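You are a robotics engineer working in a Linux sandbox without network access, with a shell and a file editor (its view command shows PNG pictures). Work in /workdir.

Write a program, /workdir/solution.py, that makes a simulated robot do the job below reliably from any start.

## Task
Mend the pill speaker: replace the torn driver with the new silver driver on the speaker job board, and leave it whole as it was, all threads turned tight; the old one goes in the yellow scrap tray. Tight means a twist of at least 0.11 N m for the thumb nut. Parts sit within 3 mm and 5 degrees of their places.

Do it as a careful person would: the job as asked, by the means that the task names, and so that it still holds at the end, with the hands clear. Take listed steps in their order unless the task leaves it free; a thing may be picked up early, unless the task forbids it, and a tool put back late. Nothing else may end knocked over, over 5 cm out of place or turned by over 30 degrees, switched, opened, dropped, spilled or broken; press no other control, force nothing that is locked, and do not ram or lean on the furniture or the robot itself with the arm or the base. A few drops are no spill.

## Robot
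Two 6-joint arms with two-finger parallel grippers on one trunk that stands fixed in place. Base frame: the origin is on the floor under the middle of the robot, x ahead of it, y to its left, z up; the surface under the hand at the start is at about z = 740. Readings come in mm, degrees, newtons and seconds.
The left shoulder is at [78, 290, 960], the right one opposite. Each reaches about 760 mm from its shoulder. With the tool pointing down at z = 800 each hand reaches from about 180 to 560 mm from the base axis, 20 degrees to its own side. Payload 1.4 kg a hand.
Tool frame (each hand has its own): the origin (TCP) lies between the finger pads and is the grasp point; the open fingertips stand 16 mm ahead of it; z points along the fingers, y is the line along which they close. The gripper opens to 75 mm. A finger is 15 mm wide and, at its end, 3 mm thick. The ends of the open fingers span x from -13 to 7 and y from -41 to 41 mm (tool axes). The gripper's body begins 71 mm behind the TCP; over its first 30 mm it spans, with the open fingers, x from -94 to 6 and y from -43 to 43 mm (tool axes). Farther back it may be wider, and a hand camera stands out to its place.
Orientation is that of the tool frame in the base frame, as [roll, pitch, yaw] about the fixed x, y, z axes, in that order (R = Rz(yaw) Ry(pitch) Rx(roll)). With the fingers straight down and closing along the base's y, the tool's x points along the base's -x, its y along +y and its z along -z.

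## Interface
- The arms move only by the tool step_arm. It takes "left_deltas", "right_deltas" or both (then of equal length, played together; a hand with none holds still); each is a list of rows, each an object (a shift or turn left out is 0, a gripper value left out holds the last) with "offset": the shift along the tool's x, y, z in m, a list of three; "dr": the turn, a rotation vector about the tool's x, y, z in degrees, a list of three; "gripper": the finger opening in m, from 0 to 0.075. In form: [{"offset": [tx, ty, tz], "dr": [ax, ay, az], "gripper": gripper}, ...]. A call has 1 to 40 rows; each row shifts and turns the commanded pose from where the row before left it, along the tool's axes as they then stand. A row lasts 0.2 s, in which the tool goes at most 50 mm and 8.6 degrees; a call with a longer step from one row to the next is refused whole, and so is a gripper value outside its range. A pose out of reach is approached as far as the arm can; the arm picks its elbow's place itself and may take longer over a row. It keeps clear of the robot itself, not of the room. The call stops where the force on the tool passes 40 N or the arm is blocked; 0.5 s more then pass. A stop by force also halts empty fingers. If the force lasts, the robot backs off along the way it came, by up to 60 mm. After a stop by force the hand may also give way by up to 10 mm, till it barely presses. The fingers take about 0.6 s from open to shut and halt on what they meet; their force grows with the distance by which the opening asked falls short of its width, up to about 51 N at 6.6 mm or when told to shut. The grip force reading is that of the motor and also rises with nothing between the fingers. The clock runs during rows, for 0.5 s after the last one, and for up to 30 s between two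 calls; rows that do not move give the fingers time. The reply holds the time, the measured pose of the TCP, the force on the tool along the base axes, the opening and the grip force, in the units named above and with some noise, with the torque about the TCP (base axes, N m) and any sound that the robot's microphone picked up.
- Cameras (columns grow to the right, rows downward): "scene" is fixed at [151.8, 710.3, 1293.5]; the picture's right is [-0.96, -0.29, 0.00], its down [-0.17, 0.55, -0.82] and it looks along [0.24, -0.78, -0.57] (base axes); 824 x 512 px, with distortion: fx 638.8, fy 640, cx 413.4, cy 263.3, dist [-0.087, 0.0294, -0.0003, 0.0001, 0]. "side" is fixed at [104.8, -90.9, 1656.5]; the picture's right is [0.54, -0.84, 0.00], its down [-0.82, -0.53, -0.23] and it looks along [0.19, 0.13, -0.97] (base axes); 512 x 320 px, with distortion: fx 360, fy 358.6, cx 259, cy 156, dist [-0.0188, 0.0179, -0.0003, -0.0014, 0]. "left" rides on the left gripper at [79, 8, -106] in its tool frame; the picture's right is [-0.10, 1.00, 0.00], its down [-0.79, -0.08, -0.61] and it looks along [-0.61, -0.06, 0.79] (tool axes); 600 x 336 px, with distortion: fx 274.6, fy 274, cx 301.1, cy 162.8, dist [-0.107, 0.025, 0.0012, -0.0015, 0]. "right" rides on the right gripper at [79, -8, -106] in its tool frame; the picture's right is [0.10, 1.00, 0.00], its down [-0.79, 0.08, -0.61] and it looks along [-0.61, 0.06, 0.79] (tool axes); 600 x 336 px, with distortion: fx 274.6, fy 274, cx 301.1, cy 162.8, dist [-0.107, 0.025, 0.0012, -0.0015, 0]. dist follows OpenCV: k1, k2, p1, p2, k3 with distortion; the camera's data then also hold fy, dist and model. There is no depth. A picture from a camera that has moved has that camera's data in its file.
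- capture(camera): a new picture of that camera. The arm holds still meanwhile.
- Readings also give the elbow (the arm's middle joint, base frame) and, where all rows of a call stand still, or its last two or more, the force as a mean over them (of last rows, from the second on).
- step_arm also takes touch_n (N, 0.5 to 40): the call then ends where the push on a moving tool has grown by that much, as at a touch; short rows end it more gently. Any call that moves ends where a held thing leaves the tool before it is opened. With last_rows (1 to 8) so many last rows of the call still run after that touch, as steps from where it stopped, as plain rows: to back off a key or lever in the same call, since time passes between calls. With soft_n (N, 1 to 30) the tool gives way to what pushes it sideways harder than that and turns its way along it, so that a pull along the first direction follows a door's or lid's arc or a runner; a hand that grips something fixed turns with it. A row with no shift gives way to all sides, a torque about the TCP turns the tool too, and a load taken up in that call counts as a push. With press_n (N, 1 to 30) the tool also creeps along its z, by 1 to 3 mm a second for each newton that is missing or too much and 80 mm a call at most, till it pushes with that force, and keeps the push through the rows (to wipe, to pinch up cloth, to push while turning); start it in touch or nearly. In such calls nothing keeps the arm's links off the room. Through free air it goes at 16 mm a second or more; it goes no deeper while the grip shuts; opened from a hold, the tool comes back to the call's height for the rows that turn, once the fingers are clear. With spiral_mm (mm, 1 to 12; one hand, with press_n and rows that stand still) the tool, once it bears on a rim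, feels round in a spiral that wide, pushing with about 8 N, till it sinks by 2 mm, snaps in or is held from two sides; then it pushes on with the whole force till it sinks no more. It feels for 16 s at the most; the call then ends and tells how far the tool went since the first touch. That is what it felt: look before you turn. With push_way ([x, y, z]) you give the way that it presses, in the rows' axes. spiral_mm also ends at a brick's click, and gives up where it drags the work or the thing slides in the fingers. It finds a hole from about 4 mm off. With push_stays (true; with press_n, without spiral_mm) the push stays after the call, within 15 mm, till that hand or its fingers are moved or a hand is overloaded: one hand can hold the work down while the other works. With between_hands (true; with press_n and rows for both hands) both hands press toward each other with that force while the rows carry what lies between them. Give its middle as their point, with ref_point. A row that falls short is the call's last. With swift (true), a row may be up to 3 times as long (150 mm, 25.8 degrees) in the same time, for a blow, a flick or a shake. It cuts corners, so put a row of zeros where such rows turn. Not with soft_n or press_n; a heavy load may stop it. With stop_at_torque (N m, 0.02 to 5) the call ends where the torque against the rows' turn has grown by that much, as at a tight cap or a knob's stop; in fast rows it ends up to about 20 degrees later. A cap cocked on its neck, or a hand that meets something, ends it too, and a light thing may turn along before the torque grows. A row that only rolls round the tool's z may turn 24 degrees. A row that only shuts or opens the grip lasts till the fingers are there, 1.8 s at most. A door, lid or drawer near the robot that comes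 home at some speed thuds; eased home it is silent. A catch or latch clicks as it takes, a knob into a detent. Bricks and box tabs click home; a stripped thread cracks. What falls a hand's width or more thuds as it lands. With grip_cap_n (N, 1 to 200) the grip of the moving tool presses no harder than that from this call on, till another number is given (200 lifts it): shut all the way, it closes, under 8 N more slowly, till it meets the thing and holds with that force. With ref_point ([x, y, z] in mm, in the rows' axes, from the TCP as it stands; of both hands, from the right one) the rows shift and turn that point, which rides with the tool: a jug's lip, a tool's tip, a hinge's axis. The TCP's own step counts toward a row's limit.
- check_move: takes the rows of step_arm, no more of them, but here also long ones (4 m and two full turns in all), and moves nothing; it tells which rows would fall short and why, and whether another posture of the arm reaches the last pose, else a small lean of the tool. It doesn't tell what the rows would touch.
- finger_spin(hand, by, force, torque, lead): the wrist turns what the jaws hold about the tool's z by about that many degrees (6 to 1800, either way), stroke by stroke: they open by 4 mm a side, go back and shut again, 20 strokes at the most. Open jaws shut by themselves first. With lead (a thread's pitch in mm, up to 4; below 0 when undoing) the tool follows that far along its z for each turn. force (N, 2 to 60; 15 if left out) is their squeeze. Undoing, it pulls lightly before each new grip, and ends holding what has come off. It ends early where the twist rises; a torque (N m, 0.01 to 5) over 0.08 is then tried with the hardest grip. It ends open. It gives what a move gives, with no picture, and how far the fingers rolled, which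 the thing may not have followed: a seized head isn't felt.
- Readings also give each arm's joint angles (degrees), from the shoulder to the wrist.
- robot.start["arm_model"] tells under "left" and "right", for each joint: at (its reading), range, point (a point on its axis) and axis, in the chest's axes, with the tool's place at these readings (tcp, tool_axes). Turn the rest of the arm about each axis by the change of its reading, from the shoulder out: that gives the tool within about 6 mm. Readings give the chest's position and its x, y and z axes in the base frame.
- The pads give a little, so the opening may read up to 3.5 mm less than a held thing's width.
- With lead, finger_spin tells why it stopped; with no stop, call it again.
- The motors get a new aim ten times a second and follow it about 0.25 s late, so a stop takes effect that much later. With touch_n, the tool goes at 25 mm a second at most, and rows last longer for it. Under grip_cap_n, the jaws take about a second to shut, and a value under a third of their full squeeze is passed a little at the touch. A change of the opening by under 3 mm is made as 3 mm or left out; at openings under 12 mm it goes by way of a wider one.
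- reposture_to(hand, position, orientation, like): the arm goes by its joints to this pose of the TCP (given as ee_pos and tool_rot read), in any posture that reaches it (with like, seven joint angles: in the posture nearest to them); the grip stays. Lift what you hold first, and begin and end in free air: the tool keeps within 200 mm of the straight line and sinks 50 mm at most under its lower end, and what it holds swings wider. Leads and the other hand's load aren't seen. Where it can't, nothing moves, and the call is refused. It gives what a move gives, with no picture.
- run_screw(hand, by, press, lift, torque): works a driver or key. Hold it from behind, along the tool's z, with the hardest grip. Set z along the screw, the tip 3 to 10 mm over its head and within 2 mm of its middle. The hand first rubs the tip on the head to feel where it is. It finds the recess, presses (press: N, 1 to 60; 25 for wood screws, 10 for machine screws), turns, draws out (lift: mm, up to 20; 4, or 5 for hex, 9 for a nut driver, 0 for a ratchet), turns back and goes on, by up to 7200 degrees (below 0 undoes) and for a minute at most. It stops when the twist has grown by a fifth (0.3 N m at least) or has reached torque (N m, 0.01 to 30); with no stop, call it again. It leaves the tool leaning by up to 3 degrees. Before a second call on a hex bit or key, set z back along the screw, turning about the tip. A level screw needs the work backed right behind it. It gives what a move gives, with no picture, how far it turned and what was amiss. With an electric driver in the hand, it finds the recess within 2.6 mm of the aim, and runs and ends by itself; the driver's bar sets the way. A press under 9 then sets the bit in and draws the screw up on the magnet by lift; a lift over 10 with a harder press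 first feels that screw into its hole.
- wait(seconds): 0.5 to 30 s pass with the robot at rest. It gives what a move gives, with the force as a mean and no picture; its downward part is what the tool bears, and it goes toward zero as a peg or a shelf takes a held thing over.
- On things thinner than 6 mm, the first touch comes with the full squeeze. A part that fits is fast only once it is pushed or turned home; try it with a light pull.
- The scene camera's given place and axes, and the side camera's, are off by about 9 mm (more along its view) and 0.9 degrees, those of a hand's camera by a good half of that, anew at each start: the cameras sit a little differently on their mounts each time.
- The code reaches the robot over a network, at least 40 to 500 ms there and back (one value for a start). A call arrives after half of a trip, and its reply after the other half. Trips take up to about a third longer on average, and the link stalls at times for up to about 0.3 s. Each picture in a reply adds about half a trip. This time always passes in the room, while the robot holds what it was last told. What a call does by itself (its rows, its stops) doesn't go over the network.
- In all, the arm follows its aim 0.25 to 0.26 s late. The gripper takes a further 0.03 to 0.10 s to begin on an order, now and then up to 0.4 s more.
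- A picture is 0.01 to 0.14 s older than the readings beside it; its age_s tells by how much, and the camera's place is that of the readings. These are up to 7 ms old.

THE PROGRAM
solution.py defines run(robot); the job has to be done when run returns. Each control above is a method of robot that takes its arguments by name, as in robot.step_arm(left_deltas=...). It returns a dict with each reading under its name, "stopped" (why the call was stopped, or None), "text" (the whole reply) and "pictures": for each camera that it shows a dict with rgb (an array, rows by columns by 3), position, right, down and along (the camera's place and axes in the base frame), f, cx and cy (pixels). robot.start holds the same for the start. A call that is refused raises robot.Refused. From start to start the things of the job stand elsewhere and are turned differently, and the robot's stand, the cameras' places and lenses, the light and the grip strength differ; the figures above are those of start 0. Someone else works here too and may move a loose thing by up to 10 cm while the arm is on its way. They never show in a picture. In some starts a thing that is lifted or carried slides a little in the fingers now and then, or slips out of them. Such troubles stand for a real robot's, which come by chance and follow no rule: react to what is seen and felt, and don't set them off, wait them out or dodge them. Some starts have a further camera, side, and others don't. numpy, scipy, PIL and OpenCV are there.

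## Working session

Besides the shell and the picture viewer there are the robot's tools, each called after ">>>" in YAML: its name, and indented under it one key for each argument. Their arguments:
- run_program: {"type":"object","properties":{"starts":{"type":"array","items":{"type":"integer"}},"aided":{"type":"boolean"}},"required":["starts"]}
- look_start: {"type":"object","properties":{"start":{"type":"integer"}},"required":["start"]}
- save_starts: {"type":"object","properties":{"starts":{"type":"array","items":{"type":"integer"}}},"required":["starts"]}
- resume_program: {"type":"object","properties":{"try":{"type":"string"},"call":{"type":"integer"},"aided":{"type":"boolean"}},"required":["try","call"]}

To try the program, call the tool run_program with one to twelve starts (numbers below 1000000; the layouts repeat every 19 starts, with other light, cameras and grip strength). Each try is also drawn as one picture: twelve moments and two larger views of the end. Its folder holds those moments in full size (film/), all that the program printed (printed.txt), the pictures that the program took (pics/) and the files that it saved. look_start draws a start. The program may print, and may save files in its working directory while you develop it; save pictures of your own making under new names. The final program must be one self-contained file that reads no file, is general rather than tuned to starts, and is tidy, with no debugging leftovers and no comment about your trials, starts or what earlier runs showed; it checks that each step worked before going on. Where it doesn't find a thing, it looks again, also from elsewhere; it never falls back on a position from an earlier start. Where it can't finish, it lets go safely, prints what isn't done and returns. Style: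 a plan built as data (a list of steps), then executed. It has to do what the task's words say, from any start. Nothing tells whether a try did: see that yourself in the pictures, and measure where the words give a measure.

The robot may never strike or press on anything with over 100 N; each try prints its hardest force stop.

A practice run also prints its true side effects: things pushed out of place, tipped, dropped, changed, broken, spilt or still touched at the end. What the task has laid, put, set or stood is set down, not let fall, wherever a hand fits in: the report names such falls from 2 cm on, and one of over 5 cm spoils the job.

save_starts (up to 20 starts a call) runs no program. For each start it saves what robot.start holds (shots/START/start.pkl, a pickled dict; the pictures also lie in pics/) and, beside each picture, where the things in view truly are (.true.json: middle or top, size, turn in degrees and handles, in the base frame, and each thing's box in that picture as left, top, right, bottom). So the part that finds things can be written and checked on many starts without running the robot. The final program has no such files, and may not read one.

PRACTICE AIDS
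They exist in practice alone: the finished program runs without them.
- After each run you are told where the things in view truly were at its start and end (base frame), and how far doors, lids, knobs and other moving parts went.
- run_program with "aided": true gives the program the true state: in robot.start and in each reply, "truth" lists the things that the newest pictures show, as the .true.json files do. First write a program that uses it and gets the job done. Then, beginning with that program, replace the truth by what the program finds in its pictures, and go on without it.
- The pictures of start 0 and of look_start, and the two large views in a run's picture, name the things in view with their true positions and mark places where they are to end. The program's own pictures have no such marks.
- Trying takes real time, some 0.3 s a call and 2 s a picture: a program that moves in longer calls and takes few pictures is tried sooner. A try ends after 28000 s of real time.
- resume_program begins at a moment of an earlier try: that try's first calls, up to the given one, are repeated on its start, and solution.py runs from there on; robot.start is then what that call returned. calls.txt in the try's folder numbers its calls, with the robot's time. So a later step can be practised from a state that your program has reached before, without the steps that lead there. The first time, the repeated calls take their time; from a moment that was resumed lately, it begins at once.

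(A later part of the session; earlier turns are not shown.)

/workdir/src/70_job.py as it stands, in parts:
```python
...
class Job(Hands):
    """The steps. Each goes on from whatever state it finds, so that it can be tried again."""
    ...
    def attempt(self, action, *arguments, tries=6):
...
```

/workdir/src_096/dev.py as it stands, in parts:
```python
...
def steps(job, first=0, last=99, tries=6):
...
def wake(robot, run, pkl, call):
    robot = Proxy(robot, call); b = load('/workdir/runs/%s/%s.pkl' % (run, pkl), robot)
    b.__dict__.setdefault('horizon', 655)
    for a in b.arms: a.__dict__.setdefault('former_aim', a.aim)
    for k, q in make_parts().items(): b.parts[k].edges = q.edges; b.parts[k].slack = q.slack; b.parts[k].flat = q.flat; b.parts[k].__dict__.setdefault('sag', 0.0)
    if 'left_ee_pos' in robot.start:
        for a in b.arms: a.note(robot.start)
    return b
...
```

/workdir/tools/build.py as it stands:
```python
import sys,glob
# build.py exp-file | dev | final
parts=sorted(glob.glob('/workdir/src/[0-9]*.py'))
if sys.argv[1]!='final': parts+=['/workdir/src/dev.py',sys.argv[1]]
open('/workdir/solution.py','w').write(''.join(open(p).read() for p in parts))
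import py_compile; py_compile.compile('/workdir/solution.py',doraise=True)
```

```bash
cd /workdir && grep -v "^      c" runs/098_start97/log.txt | cut -c1-200 | head -20; grep -n "TROUBLE\|====\|regroup" runs/096_start95/log.txt | cut -c1-170 | head -40; grep -n "TROUBLE\|====\|regroup" runs/096_start90/log.txt | cut -c1-170 | head -20; cat src/30_arm.py
```

```text
==== s11 call 640 t 1294 cpu 0
# put the new driver in
  choose_place c640 t1294
    -> [401.9 119. ] 88 worker left holder None cpu 5.5
  reallot c640 t1294
    -> 1.0 cpu 2.1
  fit c640 t1294 new driver
  pick c640 t1294 new driver left ease 16
  put c649 t1316 left [293.8 212.2 749. ] -1
    T: housing [401.0, 119.0, 776.0] -92.0 0; silv [293.0, 201.0, 762.0] -92.0 0; silv [400.0, 71.0, 775.0] -92.0 0; gasket [329.0, -81.0, 751.0] 28.0 0; plate [474.0, 96.0, 755.0] -92.0 0; nut [268.0
  pick c657 t1328 new driver left ease 20
  insert c666 t1345 left [47.8  0.  13.6] 180
    T: housing [401.0, 119.0, 776.0] -92.0 0; silv [403.0, 166.0, 775.0] 178.0 0; silv [400.0, 71.0, 775.0] -92.0 0; gasket [329.0, -81.0, 751.0] 28.0 0; plate [474.0, 96.0, 755.0] -92.0 0; nut [268.0
==== end call 684 t 1378 cpu 10
1:==== s00 call 0 t 0 cpu 0
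3:==== s01 call 18 t 32 cpu 1
16:==== s02 call 48 t 92 cpu 3
18:==== s03 call 58 t 109 cpu 4
49:==== s04 call 132 t 299 cpu 46
68:==== s05 call 179 t 393 cpu 50
96:==== s06 call 233 t 532 cpu 54
122:==== s07 call 282 t 654 cpu 57
131:   TROUBLE the left arm stopped in row 6 (left hand): the held thing left the tool  @ set_aside:1700/put:1670/travel:955/cross:981/move:690/send:2277/send:671
132:  regroup c290 t672
147:==== s08 call 332 t 757 cpu 71
158:==== s09 call 348 t 791 cpu 75
161:==== s10 call 350 t 796 cpu 75
173:==== s11 call 366 t 830 cpu 77
184:   TROUBLE the left arm stopped in row 7 (left hand): the held thing left the tool  @ insert:1772/see_past:1753/travel:955/cross:981/move:690/send:2277/send:671
185:  regroup c375 t848
206:   TROUBLE there is no room for the parts  @ _run_module_as_main:203/_run_code:88/<module>:75/put_in:2103/get_ready:2073
207:  regroup c424 t951
232:   TROUBLE there is no room for the parts  @ _run_module_as_main:203/_run_code:88/<module>:75/put_in:2103/get_ready:2073
233:  regroup c471 t1050
258:   TROUBLE there is no room for the parts  @ _run_module_as_main:203/_run_code:88/<module>:75/put_in:2103/get_ready:2073
259:  regroup c518 t1150
284:   TROUBLE there is no room for the parts  @ _run_module_as_main:203/_run_code:88/<module>:75/put_in:2103/get_ready:2073
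285:  regroup c565 t1250
310:   TROUBLE there is no room for the parts  @ _run_module_as_main:203/_run_code:88/<module>:75/put_in:2103/get_ready:2073
311:==== end call 612 t 1350 cpu 146
1:==== s00 call 0 t 0 cpu 0
3:==== s01 call 18 t 29 cpu 1
16:==== s02 call 48 t 88 cpu 4
18:==== s03 call 58 t 105 cpu 4
52:==== s04 call 138 t 294 cpu 69
70:==== s05 call 186 t 387 cpu 74
96:==== s06 call 236 t 523 cpu 90
122:   TROUBLE the left arm is held back  @ take_out:2088/set_aside:1700/put:1679/move:691/followed:706/followed:703
123:  regroup c283 t642
130:   TROUBLE the left arm is held back  @ regroup:2150/free_hands:2146/set_aside:1700/put:1679/move:691/followed:706/followed:703
131:  regroup c293 t655
138:   TROUBLE the left arm is held back  @ regroup:2150/free_hands:2146/set_aside:1700/put:1679/move:691/followed:706/followed:703
139:  regroup c303 t668
146:   TROUBLE the left arm is held back  @ regroup:2150/free_hands:2146/set_aside:1700/put:1679/move:691/followed:706/followed:703
147:  regroup c313 t681
154:   TROUBLE the left arm is held back  @ regroup:2150/free_hands:2146/set_aside:1700/put:1679/move:691/followed:706/followed:703
155:  regroup c323 t694
162:   TROUBLE the left arm is held back  @ regroup:2150/free_hands:2146/set_aside:1700/put:1679/move:691/followed:706/followed:703
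163:==== end call 333 t 707 cpu 100


# ---------------------------------------------------------------- arms

FRICTION = np.array([0.22, 1.25, 0.78, 0.58, 0.65, 0.6])    # degrees a joint trails its aim, as a rule
DROOP = np.array([0, -0.22, -0.17, 0, 0, 0])                # degrees its aim leads it either way
STIFFNESS = np.radians([80, 80, 80, 10, 10, 10])            # N m per degree
POSTURE = np.array([0, 30, 75, 72, 90, 0.0])
STILL, UP = {"offset": [0, 0, 0]}, np.array([0, 0, 1.0])
WRIST = np.array([-44, 0, -190.0])                          # in the tool frame
PLAY = np.array([0.17, 0.04, 0.02, 0.03, 0.06, 0.03])       # degrees a link trails its motor


def tool_reading(reply, side):
    return pose_of(reply[side + "_ee_pos"],
                   Rotation.from_euler("xyz", reply[side + "_tool_rot"], degrees=True).as_matrix())


def camera_reading(picture):
    axes = np.array([picture["right"], picture["down"], picture["along"]]).T
    return pose_of(picture["position"], Rotation.from_matrix(axes).as_matrix())


class Arm:
    """One arm: its readings, its calibration, and moves that allow for its soft joints."""

    def __init__(self, robot, side):
        start = robot.start
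        self.robot, self.side, self.sign = robot, side, 1 if side == "left" else -1
        self.chain = Chain(start["arm_model"][side], pose_of(start["chest position"], np.array(start["chest axes"]).T))
        self.set_errors(np.zeros((3, 6)))
        self.mount = self.given_mount = inv(tool_reading(start, side)) @ camera_reading(start["pictures"][side])
        self.load, self.droop, self.friction = np.zeros(3), DROOP, FRICTION
        self.other = self.part = None
        self.unsure = self.learned = self.parked = False
        self.note(start)
        self.aim = self.former_aim = self.joints

    def note(self, reply):
        joints = np.array(reply[self.side + "_joint angles"])[Chain.USED]
        self.joints = self.chain.inverse(tool_reading(reply, self.side), joints)[0]
        if reply.get("stopped"):
            self.aim, self.unsure = self.joints, True
        self.width = reply[self.side + "_width"]
        self.twist = reply[self.side + "_moment"][2]

    def call(self, control, **arguments):
        reply = control(**arguments)
        self.note(reply)
        self.other.note(reply)
        return reply

    # -- where the links truly are

    def set_errors(self, errors):
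        """Rows, each in units of its likely size: the joints' offsets, their sag, the tool's shift and the base's tilt."""
        self.errors = errors
        middle = at(400, 0, 800)
        self.base = middle @ nudged(np.eye(4), errors[2] * [0, 0, 0, 0.7, 0.7, 0.7]) @ inv(middle)

    def leverage(self, joints):
        """Per joint: how much more the wrist's weight bears on it than usual, and its turn per mm of the tool."""
        pose, slope = self.chain.forward(joints)
        back = np.swapaxes(slope, -1, -2)
        lever = pose[..., None, :3, :3] @ np.array([-44, 0, -110.0])
        weight = np.degrees(back[..., 2]) + np.cross(back[..., 3:], lever)[..., 2]
        return weight / 100 + [0, 4, 2.6, 0, 0, 0], np.linalg.solve(back @ slope + 1e-4 * np.eye(6), back[..., :3])

    def links(self, joints, leverage=None):
        """The links' true angles at some readings. The shift fades as the arm stretches."""
        strain, turns = self.leverage(joints) if leverage is None else leverage
        shift = turns @ (self.errors[2, :3] * 20)
        shift /= np.maximum(1, norm(shift, axis=-1, keepdims=True) / 12)
        return joints + self.errors[0] * [0.6, 0.7, 0.7, 3, 1.5, 3] + self.errors[1] * strain * 0.3 + shift

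    def trail(self):
        return PLAY * np.clip((self.aim - self.joints) / 0.3, -1, 1)

    @property
    def pose(self):
        return self.base @ self.chain.forward(self.links(self.joints) - self.trail())[0]

    def solve(self, poses, start=None):
        """Joint readings at which the tool truly stands at the poses, and the degrees left to the limits."""
        if start is None:
            start = np.broadcast_to(POSTURE, poses.shape[:-2] + (6,)).copy()
            bearing = self.bearing(poses @ np.r_[WRIST, 1])
            start[..., 0] = bearing * self.chain.axes[0, 2]
            start[..., 5] = wrapped(bearing - heading_of(poses)) * self.chain.axes[0, 2]
        links, miss = self.chain.inverse(inv(self.base) @ poses, start)
        joints = links
        for _ in range(2 if len(poses) > 200 else 5):
            joints = joints + links - self.links(joints)
        room = np.minimum(joints - self.chain.low, self.chain.high - joints)
        room[..., 2] = np.minimum(joints, links)[..., 2] - 17      # the elbow is to stay bent
        return joints, np.where(miss < 0.5, room.min(-1), -90)

    # -- moving

    def balance(self, joints, force):
        """The aim at which the tool, at these joints, gives a force (N), and how far friction lets the aim be off it."""
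        strain = self.leverage(joints)[0] * [0, 1, 0, 0, 0, 0]
        bend = np.degrees(np.divide(force, 1000) @ self.chain.forward(joints)[1][..., :3, :]) / STIFFNESS
        return joints + self.droop + 0.09 * strain + bend, np.maximum(0.1, self.friction - 0.37 * strain)

    def rows(self, aims, grip=None, swift=False):
        """Rows for step_arm that take the aim through these joint values."""
        rows, poses = [], self.chain.forward(np.vstack([self.aim, aims]))[0]
        for before, after in zip(poses, poses[1:]):
            whole = gap(before, after)
            parts = int(max(norm(whole[:3]) / 48, norm(whole[3:]) / 8.3) / (3 if swift else 1)) + 1
            for part in range(parts):
                axes = nudged(before, whole * part / parts)[:3, :3]
                rows.append({"offset": (whole[:3] @ axes / parts / 1000).tolist(),
                             "dr": (whole[3:] @ axes / parts).tolist()})
        if grip is not None:
            rows[0]["gripper"] = grip / 1000
        self.former_aim, self.aim, self.parked = self.aim, aims[-1], False
        return rows

    def lead(self, poses):
        """Aims that take the tool through the poses, ahead of its friction and its load."""
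        joints, room = self.solve(np.array(poses))
        if room[0] < -60:
            joints[0], room[0] = self.joints, 0
        met = np.nonzero(room > -60)[0]
        joints = np.array([np.interp(np.arange(len(poses)), met, column[met]) for column in joints.T]).T
        astray = (self.base @ self.chain.forward(self.links(joints))[0] - poses)[:, :3, 3]
        if room[-1] < -5 or astray[:, 2].min() < -15 or norm(astray, axis=1).max() > 80:
            raise Trouble(f"the {self.side} arm can't reach {poses[-1][:3, 3].round()}")
        middle, friction = self.balance(self.joints, np.zeros(3))
        way, ways, reached = np.clip((self.aim - middle) / friction, -1, 1), [], joints[0]
        for target in joints[1:]:
            moves = abs(target - reached) > 0.04
            way, reached = np.where(moves, np.sign(target - reached), way), np.where(moves, target, reached)
            ways.append(way)
        self.way = np.where(abs(joints[-1] - joints[max(-3, -len(joints))]) > 0.4, way, 0)
        middle, friction = self.balance(joints, self.load)
        return np.clip(middle + np.array(ways[:1] + ways) * (friction + PLAY), self.chain.low + 0.5, self.chain.high - 0.5)

    def bearing(self, point):
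        way = np.asarray(point)[..., :2] - self.chain.points[0, :2]
        return np.degrees(np.arctan2(way[..., 1], way[..., 0]))

    def line(self, start, end, speed):
        """Poses after start up to end, so many mm apart, turning the way that the wrist can."""
        first, last = (self.bearing(pose[:3, 3]) + wrapped(heading_of(pose) - self.bearing(pose[:3, 3]))
                       for pose in (start, end))
        rest = gap(start, nudged(end, np.r_[0, 0, 0, 0, 0, first - last]))
        count = int(max(norm(rest[:3]) / speed, (norm(rest[3:]) + abs(last - first)) / min(7, speed / 3))) + 1
        return [nudged(nudged(start, rest * share), np.r_[0, 0, 0, 0, 0, (last - first) * share])
                for share in np.arange(1, count + 1) / count]

    def path(self, goals, speed):
        poses = [self.pose]
        for goal in goals:
            poses += self.line(poses[-1], goal, speed)
        return self.lead(poses)

    def send(self, rows, rest=1, again=True, **options):
        """Play rows; returns whether a torque ended them. If the arm balks at the first, it is led up to them anew."""
        rows = rows + [STILL] * rest
        for first in range(0, len(rows), 40):
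            reply = self.call(self.robot.step_arm, **{self.side + "_deltas": rows[first:first + 40]}, **options)
            if again and not first and "(row 1: the arm can't take" in reply["text"] and not reply["stopped"]:
                start, end = self.former_aim, self.aim
                self.reset()
                lead_in, self.aim = self.rows(np.array([(self.aim + start) / 2, start])), end
                return self.send(lead_in + rows, 0, again=False, **options)
            if reply["stopped"]:
                if "stop_at_torque" in options and "torque" in reply["stopped"]:
                    return True
                raise Trouble(f"the {self.side} arm {reply['stopped'].split(';')[0]}")
        if abs(self.aim - self.joints)[[0, 5]].max() > 12:
            self.aim, self.unsure = self.joints, True
            raise Trouble(f"the {self.side} arm fell short of its rows")
        return False

    def reset(self):
        """Tell the arm to stand where it is, so that its aim is known again."""
        pose, joints = self.chain.forward(self.joints)[0], self.joints
        try:
            self.call(self.robot.reposture_to, hand=self.side, position=pose[:3, 3].tolist(),
                      orientation=Rotation.from_matrix(pose[:3, :3]).as_euler("xyz", degrees=True).tolist(),
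                      like=np.insert(joints, 2, 0).tolist())
            self.aim, self.unsure = joints, False
        except self.robot.Refused:
            self.send(self.pushing(joints, self.load), again=False)

    def move(self, *goals, speed=35, grip=None, rest=1, free=True):
        """Go through the goals; in free air, learn from the end how far the joints trail."""
        self.send(self.rows(self.path(goals, speed), grip), rest)
        if free and rest and self.followed(goals[-1]):
            middle, friction = self.balance(self.joints, self.load)
            surprise = 0.1 * np.clip(self.aim - middle - self.way * friction, -0.5, 0.5)
            self.droop, self.friction = self.droop + surprise * abs(self.way), self.friction + surprise * self.way

    def followed(self, goal, again=True):
        """Whether the joints are near their aim. If not, and the goal is close, it is tried once more."""
        middle, friction = self.balance(self.joints, self.load)
        if (abs(self.aim - middle) - friction).max() < 2:
            return True
        self.reset()
        if norm(gap(goal, self.pose)[:3]) > (25 if again else 8):
            raise Blocked(f"the {self.side} arm is held back")
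        if again:
            self.send(self.rows(self.path([goal], 8)))
            self.followed(goal, again=False)
        return False

    def approach(self, goal, tolerance, drop):
        """Come onto a pose with every joint running as it will for a drop from there, and trim till the pose is met."""
        target, below = self.solve(np.array([goal, raised(goal, -drop)]))[0]
        way = np.where(below - target < -0.2, -1, 1)
        run = way * np.maximum(abs(below - target) * 12 / drop, [0.6, 0.6, 0.6, 1, 1, 1])
        middle, friction = self.balance(target, self.load)
        ahead, trim = way * (friction + PLAY), 0
        for attempt in range(6):
            back = middle - run - ahead
            self.send(self.rows(np.array([(self.aim + back) / 2, back, back]
                                         + [middle + ahead + trim - run * share for share in (0.75, 0.5, 0.25, 0)])))
            if not self.followed(goal):
                continue
            miss = gap(goal, self.pose)
            if max(norm(miss[:2]), abs(miss[2]) / 3, 1.5 * norm(miss[3:])) < tolerance * (1 + attempt / 8):
                break
            trim = np.clip(trim + (1 if attempt == 0 else 0.6) * (target - self.joints + self.trail()), -1, 1)

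    def onward(self, drop, speed=3):
        """Go on straight down, keeping each joint's lead."""
        start = self.pose
        joints = self.solve(np.array([start] + self.line(start, raised(start, -drop), speed)))[0]
        self.send(self.rows(self.aim + joints[1:] - joints[0]))

    def drawn_in(self, poses):
        """The poses, each moved as far toward the shoulder as the arm's reach calls for."""
        inward = self.chain.points[0, :2] - poses[:, :2, 3]
        shifts = np.multiply.outer([0, 6, 12, 20, 32, 48, 70], inward / norm(inward, axis=1, keepdims=True))
        options = at(shifts[..., 0], shifts[..., 1]) @ poses
        return options[(self.solve(options)[1] > 0).argmax(0), np.arange(len(poses))]

    def rise(self, height, speed=8, **options):
        self.move(*self.drawn_in(raised(self.pose, [height])), speed=speed, **options)

    def pushing(self, joints, force):
        """Rows that make the tool, held at these joints, push with a force."""
        return self.rows(self.aim + np.outer([0.25, 0.5, 0.75, 1], self.balance(joints, force)[0] - self.aim))

    def grip(self, width, force=200):
        self.former_aim = self.aim
        self.send([{"gripper": width / 1000}], rest=0, grip_cap_n=force)

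    # -- looking

    def look(self):
        """A picture of the hand's camera, with the gripper masked out."""
        picture = self.robot.capture(camera=self.side)["pictures"][self.side]
        self.joints = self.chain.inverse(camera_reading(picture) @ inv(self.given_mount), self.joints)[0]
        tool = self.pose
        view = View(picture, tool @ self.mount)
        view.tool, view.joints, view.trail, view.arm = tool, self.joints, self.trail(), self.side
        outline = np.vstack([FINGER, [[5, 0, -50], [5, 30, -62], [-55, 25, -62]]]) + [0, self.width / 2, 0]
        for side in (1, -1):
            view.hide(placed(tool, outline[:7] * [1, side, 1]))
            view.hide(placed(tool, outline[[0, 1, 6, 7, 8, 9, 10]] * [1, side, 1]))
        view.free[258:, 100:500] = 0
        return view
```

```bash
cd /workdir && cat src/50_bench.py
```

```text
# ---------------------------------------------------------------- the bench, and moving over it

SHELF_X = 182                       # the robot's own base plate stands out over the bench this far
BODY = [(at(), (SHELF_X + 10, 600), 868), (at(78, 290), (60, 60), 1100), (at(78, -290), (60, 60), 1100)]
HOME = (270, 320, 960)
EASY = 20                           # so many mm or joint degrees to spare are enough


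def placed_all(poses, points):
    return points @ np.swapaxes(poses[..., :3, :3], -1, -2) + poses[..., None, :3, 3]


def hand_points(opening):
    """The corners of the fingers, the gripper's body, its camera and the wrist, in the tool frame."""
    finger = np.array([[6, 3, 16], [-6, 3, 16], [5, 8, -12], [-25, 7, -6], [-49, 12, -32], [5, 22, -47]])
    side = np.vstack([finger + [0, opening / 2, 0], [[-94, 43, -71], [6, 55, -71], [100, 22, -95], [-44, 40, -190]]])
    return np.vstack([side, side * [1, -1, 1], [[0, 0, 16], [-49, 0, -32]]])


def beside(points, block):
    """How far points are from a block (pose, half length and width, top) as seen from above, and how far over it."""
    pose, half, top = block
    spots = (points[..., :2] - pose[:2, 3]) @ pose[:2, :2]
    nearest = spots.clip(np.negative(half), half)
    return norm(spots - nearest, axis=-1), points[..., 2] - top - nearest @ pose[2, :2]


def blocks_of(part, pose):
    """The blocks that a part takes up at a pose."""
    half, height = np.array(part.size[:2]) / 2, part.size[2]
    if tilt_of(pose) > 45 and not part.long:
        return [(at(*placed(pose, [0, 0, height / 2])), half, placed(pose, part.hull())[:, 2].max())]
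    layers = [(half, 5), ((15, 6), height)] if part.name == "plate" else [(half, height)]
    return [(pose, size, pose[2, 3] + top) for size, top in layers]


class Bench:
    """The two arms, and what is known of the things before them."""

    def __init__(self, robot):
        self.robot = robot
        self.left, self.right = self.arms = Arm(robot, "left"), Arm(robot, "right")
        self.left.other, self.right.other = self.right, self.left
        self.parts, self.clutter, self.surroundings = make_parts(), [], []
        self.speaker, self.grille, self.tray = (self.parts[name] for name in ("speaker", "grille", "tray"))
        self.board = self.worker = self.holder = self.place = self.origin = None
        self.sightings, self.stands, self.barred = [], [], []

    def where(self, part):
        if part.held is not None:
            return next(arm for arm in self.arms if arm.part is part).pose @ part.held
        return self.where(self.speaker) @ part.seat if part.seated else part.pose

    def loose(self):
        return [part for part in self.parts.values() if not part.seated and part.held is None and part.pose is not None]

    def housed(self, part):
        """Whether a part is in or on the housing."""
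        spot = placed(inv(self.speaker.pose), self.where(part)[:3, 3])
        return part is not self.speaker and abs(spot[0]) < 115 and abs(spot[1]) < 29

    def blocks(self, *skip, kept=False, unseen=True):
        """What stands on the board; with kept, also the spots kept for parts; with unseen, what may stand round it."""
        things = [(part, part.pose) for part in self.loose() if not (self.speaker in skip and self.housed(part))]
        if kept:
            things += [(part, part.spot) for part in self.parts.values() if part.spot is not None]
        return BODY + self.clutter + self.surroundings * unseen + [
            block for part, pose in things if part not in skip for block in blocks_of(part, pose)]

    @staticmethod
    def room(points, blocks):
        """The least clearance of each set of points; being above a block counts threefold."""
        gaps = (beside(points, block) for block in blocks)
        return np.min([np.maximum(aside, 3 * above).min(-1) for aside, above in gaps], 0)

    def reach(self, arm, tools, blocks, opening=75, hover=0):
        """What a hand has to spare at each tool pose: in its joints, round it, and for its camera's sight."""
        other = (at(HOME[0], -arm.sign * HOME[1]), (110, 80), 2000)
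        ease = np.minimum(EASY, 2 * (placed_all(tools, arm.given_mount[None, :3, 3])[:, 0, 0] - SHELF_X + 12))
        ease = np.minimum(ease, arm.sign * placed_all(tools, WRIST[None])[:, 0, 1] + HOME[1] - 165)
        ease[abs(wrapped(heading_of(tools) - arm.bearing(tools[:, :3, 3]))) > 125] = -90
        ease[(hand_points(opening) @ tools[:, 2, :3].T).min(0) + tools[:, 2, 3] < BOARD - 3] = -90
        for pose in (pose for side, pose in self.barred if side == arm.side):
            near = norm(tools[:, :2, 3] - pose[:2, 3], axis=1) + abs(wrapped(heading_of(tools) - heading_of(pose))) < 45
            ease[near] = np.minimum(ease[near], 1)
        for measure in (lambda poses: self.room(placed_all(poses, hand_points(opening)), blocks + [other]),
                        lambda poses: arm.solve(poses)[1], lambda poses: arm.solve(raised(poses, hover))[1] + 6):
            good = ease >= 0
            if good.any():
                ease[good] = np.minimum(ease[good], measure(tools[good]))
        return np.where(ease > 0, ease, -90)

    def travel(self, arm, goal, grip=None):
        """Take a hand to a pose, with the other one out of the way."""
        if arm.other.part is None:
            self.park(arm.other)
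        self.cross(arm, goal, grip)

    def cleared(self, arm, poses):
        """The poses, raised till the hand and its load are over all that is near; a load stays as low as it can."""
        part, body = arm.part, hand_points(75)
        if part is not None:
            length, width, _ = part.size
            under = [[x, y, -part.sag] for x in np.linspace(-length / 2, length / 2, 7) for y in (-width / 2, width / 2)]
            body = np.vstack([body, placed(part.held, under)])
        for _ in range(2):
            points = placed_all(poses, body)
            heights = points[..., 2] - BOARD - (-4 if part is self.speaker else 18)
            for aside, above in (beside(points, block) for block in self.blocks()):
                heights = np.where(aside < 20, np.minimum(heights, above), heights)
            lifts = ((30 if part is None else 12) - heights).max(1).clip(0)
            poses = arm.drawn_in(raised(poses, ndi.maximum_filter1d(lifts, 3)))
        return poses

    def cross(self, arm, goal, grip=None):
        """Go to a pose over all that is in the way."""
        if arm.unsure:
            arm.reset()
        part = arm.part
        speed = 45 if part is None else 20
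        poses = self.cleared(arm, np.array([arm.pose] + arm.line(arm.pose, goal, speed)))
        try:
            arm.move(*poses, *arm.drawn_in(goal[None]), speed=speed * 1.2, grip=grip, free=part is not self.speaker)
        except Blocked:
            self.barred.append((arm.side, goal))
            raise

    def park(self, arm):
        if not arm.parked:
            self.cross(arm, hand_at(HOME[0], arm.sign * HOME[1], HOME[2]))
            arm.parked = True

    @staticmethod
    def pushes(joints, forces):
        """The arguments of step_arm for both hands to push with forces, at joints; both are given by arm."""
        rows = {arm.side + "_deltas": arm.pushing(joints[arm], force) for arm, force in forces.items()}
        length = max(map(len, rows.values())) + 2
        return {name: part + [STILL] * (length - len(part)) for name, part in rows.items()}

    def push_both(self, joints, forces):
        """Push with both hands at once; returns what was heard."""
        reply = self.left.call(self.robot.step_arm, **self.pushes(joints, forces))
        heard = reply["text"].partition("heard: ")[2].partition("\n")[0]
        if reply["stopped"] and "pop" not in heard:
            raise Trouble(f"the arms {reply['stopped'].split(';')[0]}")
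        return heard

    def keep_clear(self, joints, forces):
        """Whether the arms' aims would keep clear of each other in such a push."""
        aims = self.left.aim, self.right.aim
        text = self.robot.check_move(**self.pushes(joints, forces))["text"]
        self.left.aim, self.right.aim = aims
        return "other arm" not in text
```

```bash
cd /workdir && cat > exp/e47.py <<'EOF'
def run(robot):
    t = robot.start.get('time')
    run, call, first, last = ('096_start95', 375, 11, 14) if t > 800 else ('096_start90', 283, 6, 7)
    b = wake(robot, run, 'end', call)
    for a in b.arms: a.parked = False
    b.attempt(Job.regroup, tries=3)
    steps(b, first, last, tries=3)
EOF
python tools/build.py exp/e47.py; grep -n "^ *37[3-6]\b" runs/096_start95/calls.txt | cut -c1-200;  grep -n "^ *28[1-4]\b" runs/096_start90/calls.txt | cut -c1-200
```

```text
373:373 841.7 s capture
374:374 844.2 s step_arm
375:375 847.6 s step_arm
376:376 848.8 s reposture_to
281:281 638.9 s reposture_to
282:282 640.6 s step_arm
283:283 641.6 s reposture_to
284:284 642.5 s reposture_to
```

>>> resume_program:
  try: "096_start95"
  call: 375
  aided: true

```text
start 95: the program ran to its end; ended at 1166 s after 145 calls; force stops 0; side effects: none; picture: runs/099_start95/film.png
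truly, at the start (base frame, mm): pill speaker housing middle [405.0, 91.0, 776.0], turned -109.0 degrees; silver driver middle [323.0, 259.0, 762.0], turned -83.0 degrees; pill speaker grille middle [405.0, 91.0, 790.0], turned -109.0 degrees; yellow scrap tray top [291.0, -118.0, 753.0], turned 148.0 degrees; scrap tray middle [291.0, -118.0, 759.0], turned -32.0 degrees; speaker job board middle [315.0, 46.0, 744.0], turned -89.0 degrees; parts rest middle [220.0, 44.0, 756.0], turned -89.0 degrees; speaker leaflet middle [612.0, 61.0, 873.0], turned -90.0 degrees; solder reel middle [181.0, -340.0, 754.0], turned -85.0 degrees; blue cloth middle [597.0, 384.0, 762.0], its own corners [[616.0, 322.0, 741.0], [536.0, 291.0, 758.0], [568.0, 447.0, 741.0], [738.0, 339.0, 760.0]], 19% lying open; solder reel middle [181.0, -426.0, 754.0], turned -94.0 degrees; wooden caddy middle [421.0, -430.0, 762.0], turned -90.0 degrees
truly, at the end (base frame, mm): pill speaker housing middle [400.0, 183.0, 776.0], turned -103.0 degrees; silver driver middle [410.0, 230.0, 775.0], turned -13.0 degrees; silver driver middle [389.0, 136.0, 775.0], turned -103.0 degrees; driver gasket middle [400.0, 182.0, 787.0], turned -102.0 degrees; clamp plate middle [401.0, 182.0, 796.0], turned -103.0 degrees; thumb nut middle [335.0, 33.0, 754.0], turned -128.0 degrees; thumb nut middle [316.0, -23.0, 754.0], turned 27.0 degrees; pill speaker grille middle [421.0, -31.0, 768.0], turned -105.0 degrees; torn driver middle [293.0, -115.0, 766.0], turned -153.0 degrees; yellow scrap tray top [291.0, -118.0, 753.0], turned 148.0 degrees; speaker job board middle [315.0, 46.0, 744.0], turned -89.0 degrees; solder reel middle [181.0, -340.0, 754.0], turned -85.0 degrees; speaker leaflet middle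 [612.0, 61.0, 873.0], turned -90.0 degrees; solder reel middle [181.0, -426.0, 754.0], turned -94.0 degrees; parts rest middle [220.0, 44.0, 756.0], turned -89.0 degrees; wooden caddy middle [421.0, -430.0, 762.0], turned -90.0 degrees
DONE call 520 t 1165.6
```

>>> resume_program:
  try: "096_start90"
  call: 283
  aided: true

```text
start 90: the program ran to its end; ended at 816 s after 101 calls; force stops 0; side effects: none; picture: runs/100_start90/film.png
truly, at the start (base frame, mm): pill speaker housing middle [473.0, 199.0, 776.0], turned -93.0 degrees; silver driver middle [344.0, 269.0, 762.0], turned 108.0 degrees; pill speaker grille middle [473.0, 199.0, 790.0], turned -93.0 degrees; yellow scrap tray top [364.0, -78.0, 753.0], turned -40.0 degrees; scrap tray middle [364.0, -78.0, 759.0], turned 140.0 degrees; parts rest middle [250.0, 56.0, 756.0], turned -90.0 degrees; speaker job board middle [345.0, 57.0, 744.0], turned -90.0 degrees; solder reel middle [231.0, -340.0, 754.0], turned -85.0 degrees; blue cloth middle [647.0, 384.0, 762.0], its own corners [[666.0, 322.0, 741.0], [586.0, 292.0, 758.0], [618.0, 447.0, 741.0], [788.0, 339.0, 760.0]], 19% lying open; speaker leaflet middle [649.0, -20.0, 873.0], turned -84.0 degrees; solder reel middle [231.0, -426.0, 754.0], turned -94.0 degrees
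truly, at the end (base frame, mm): pill speaker housing middle [385.0, 126.0, 776.0], turned -103.0 degrees; silver driver middle [399.0, 292.0, 762.0], turned 107.0 degrees; silver driver middle [375.0, 79.0, 775.0], turned -103.0 degrees; driver gasket middle [386.0, 126.0, 787.0], turned -104.0 degrees; clamp plate middle [386.0, 126.0, 796.0], turned -104.0 degrees; thumb nut middle [477.0, 207.0, 754.0], turned 4.0 degrees; thumb nut middle [275.0, -15.0, 754.0], turned -109.0 degrees; pill speaker grille middle [460.0, 38.0, 768.0], turned -89.0 degrees; torn driver middle [397.0, 173.0, 775.0], turned -103.0 degrees; yellow scrap tray top [364.0, -78.0, 753.0], turned -40.0 degrees; scrap tray middle [364.0, -78.0, 759.0], turned 140.0 degrees; parts rest middle [250.0, 56.0, 756.0], turned -90.0 degrees; speaker job board middle [345.0, 57.0, 744.0], turned -90.0 degrees; speaker leaflet middle [649.0, -20.0, 873.0], turned -84.0 degrees; solder reel middle [231.0, -340.0, 754.0], turned -85.0 degrees; blue cloth middle [647.0, 384.0, 762.0], its own corners [[666.0, 322.0, 741.0], [586.0, 292.0, 758.0], [618.0, 447.0, 741.0], [788.0, 339.0, 760.0]], 19% lying open
    trouble: something lies under the second nut
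DONE call 384 t 815.3
```

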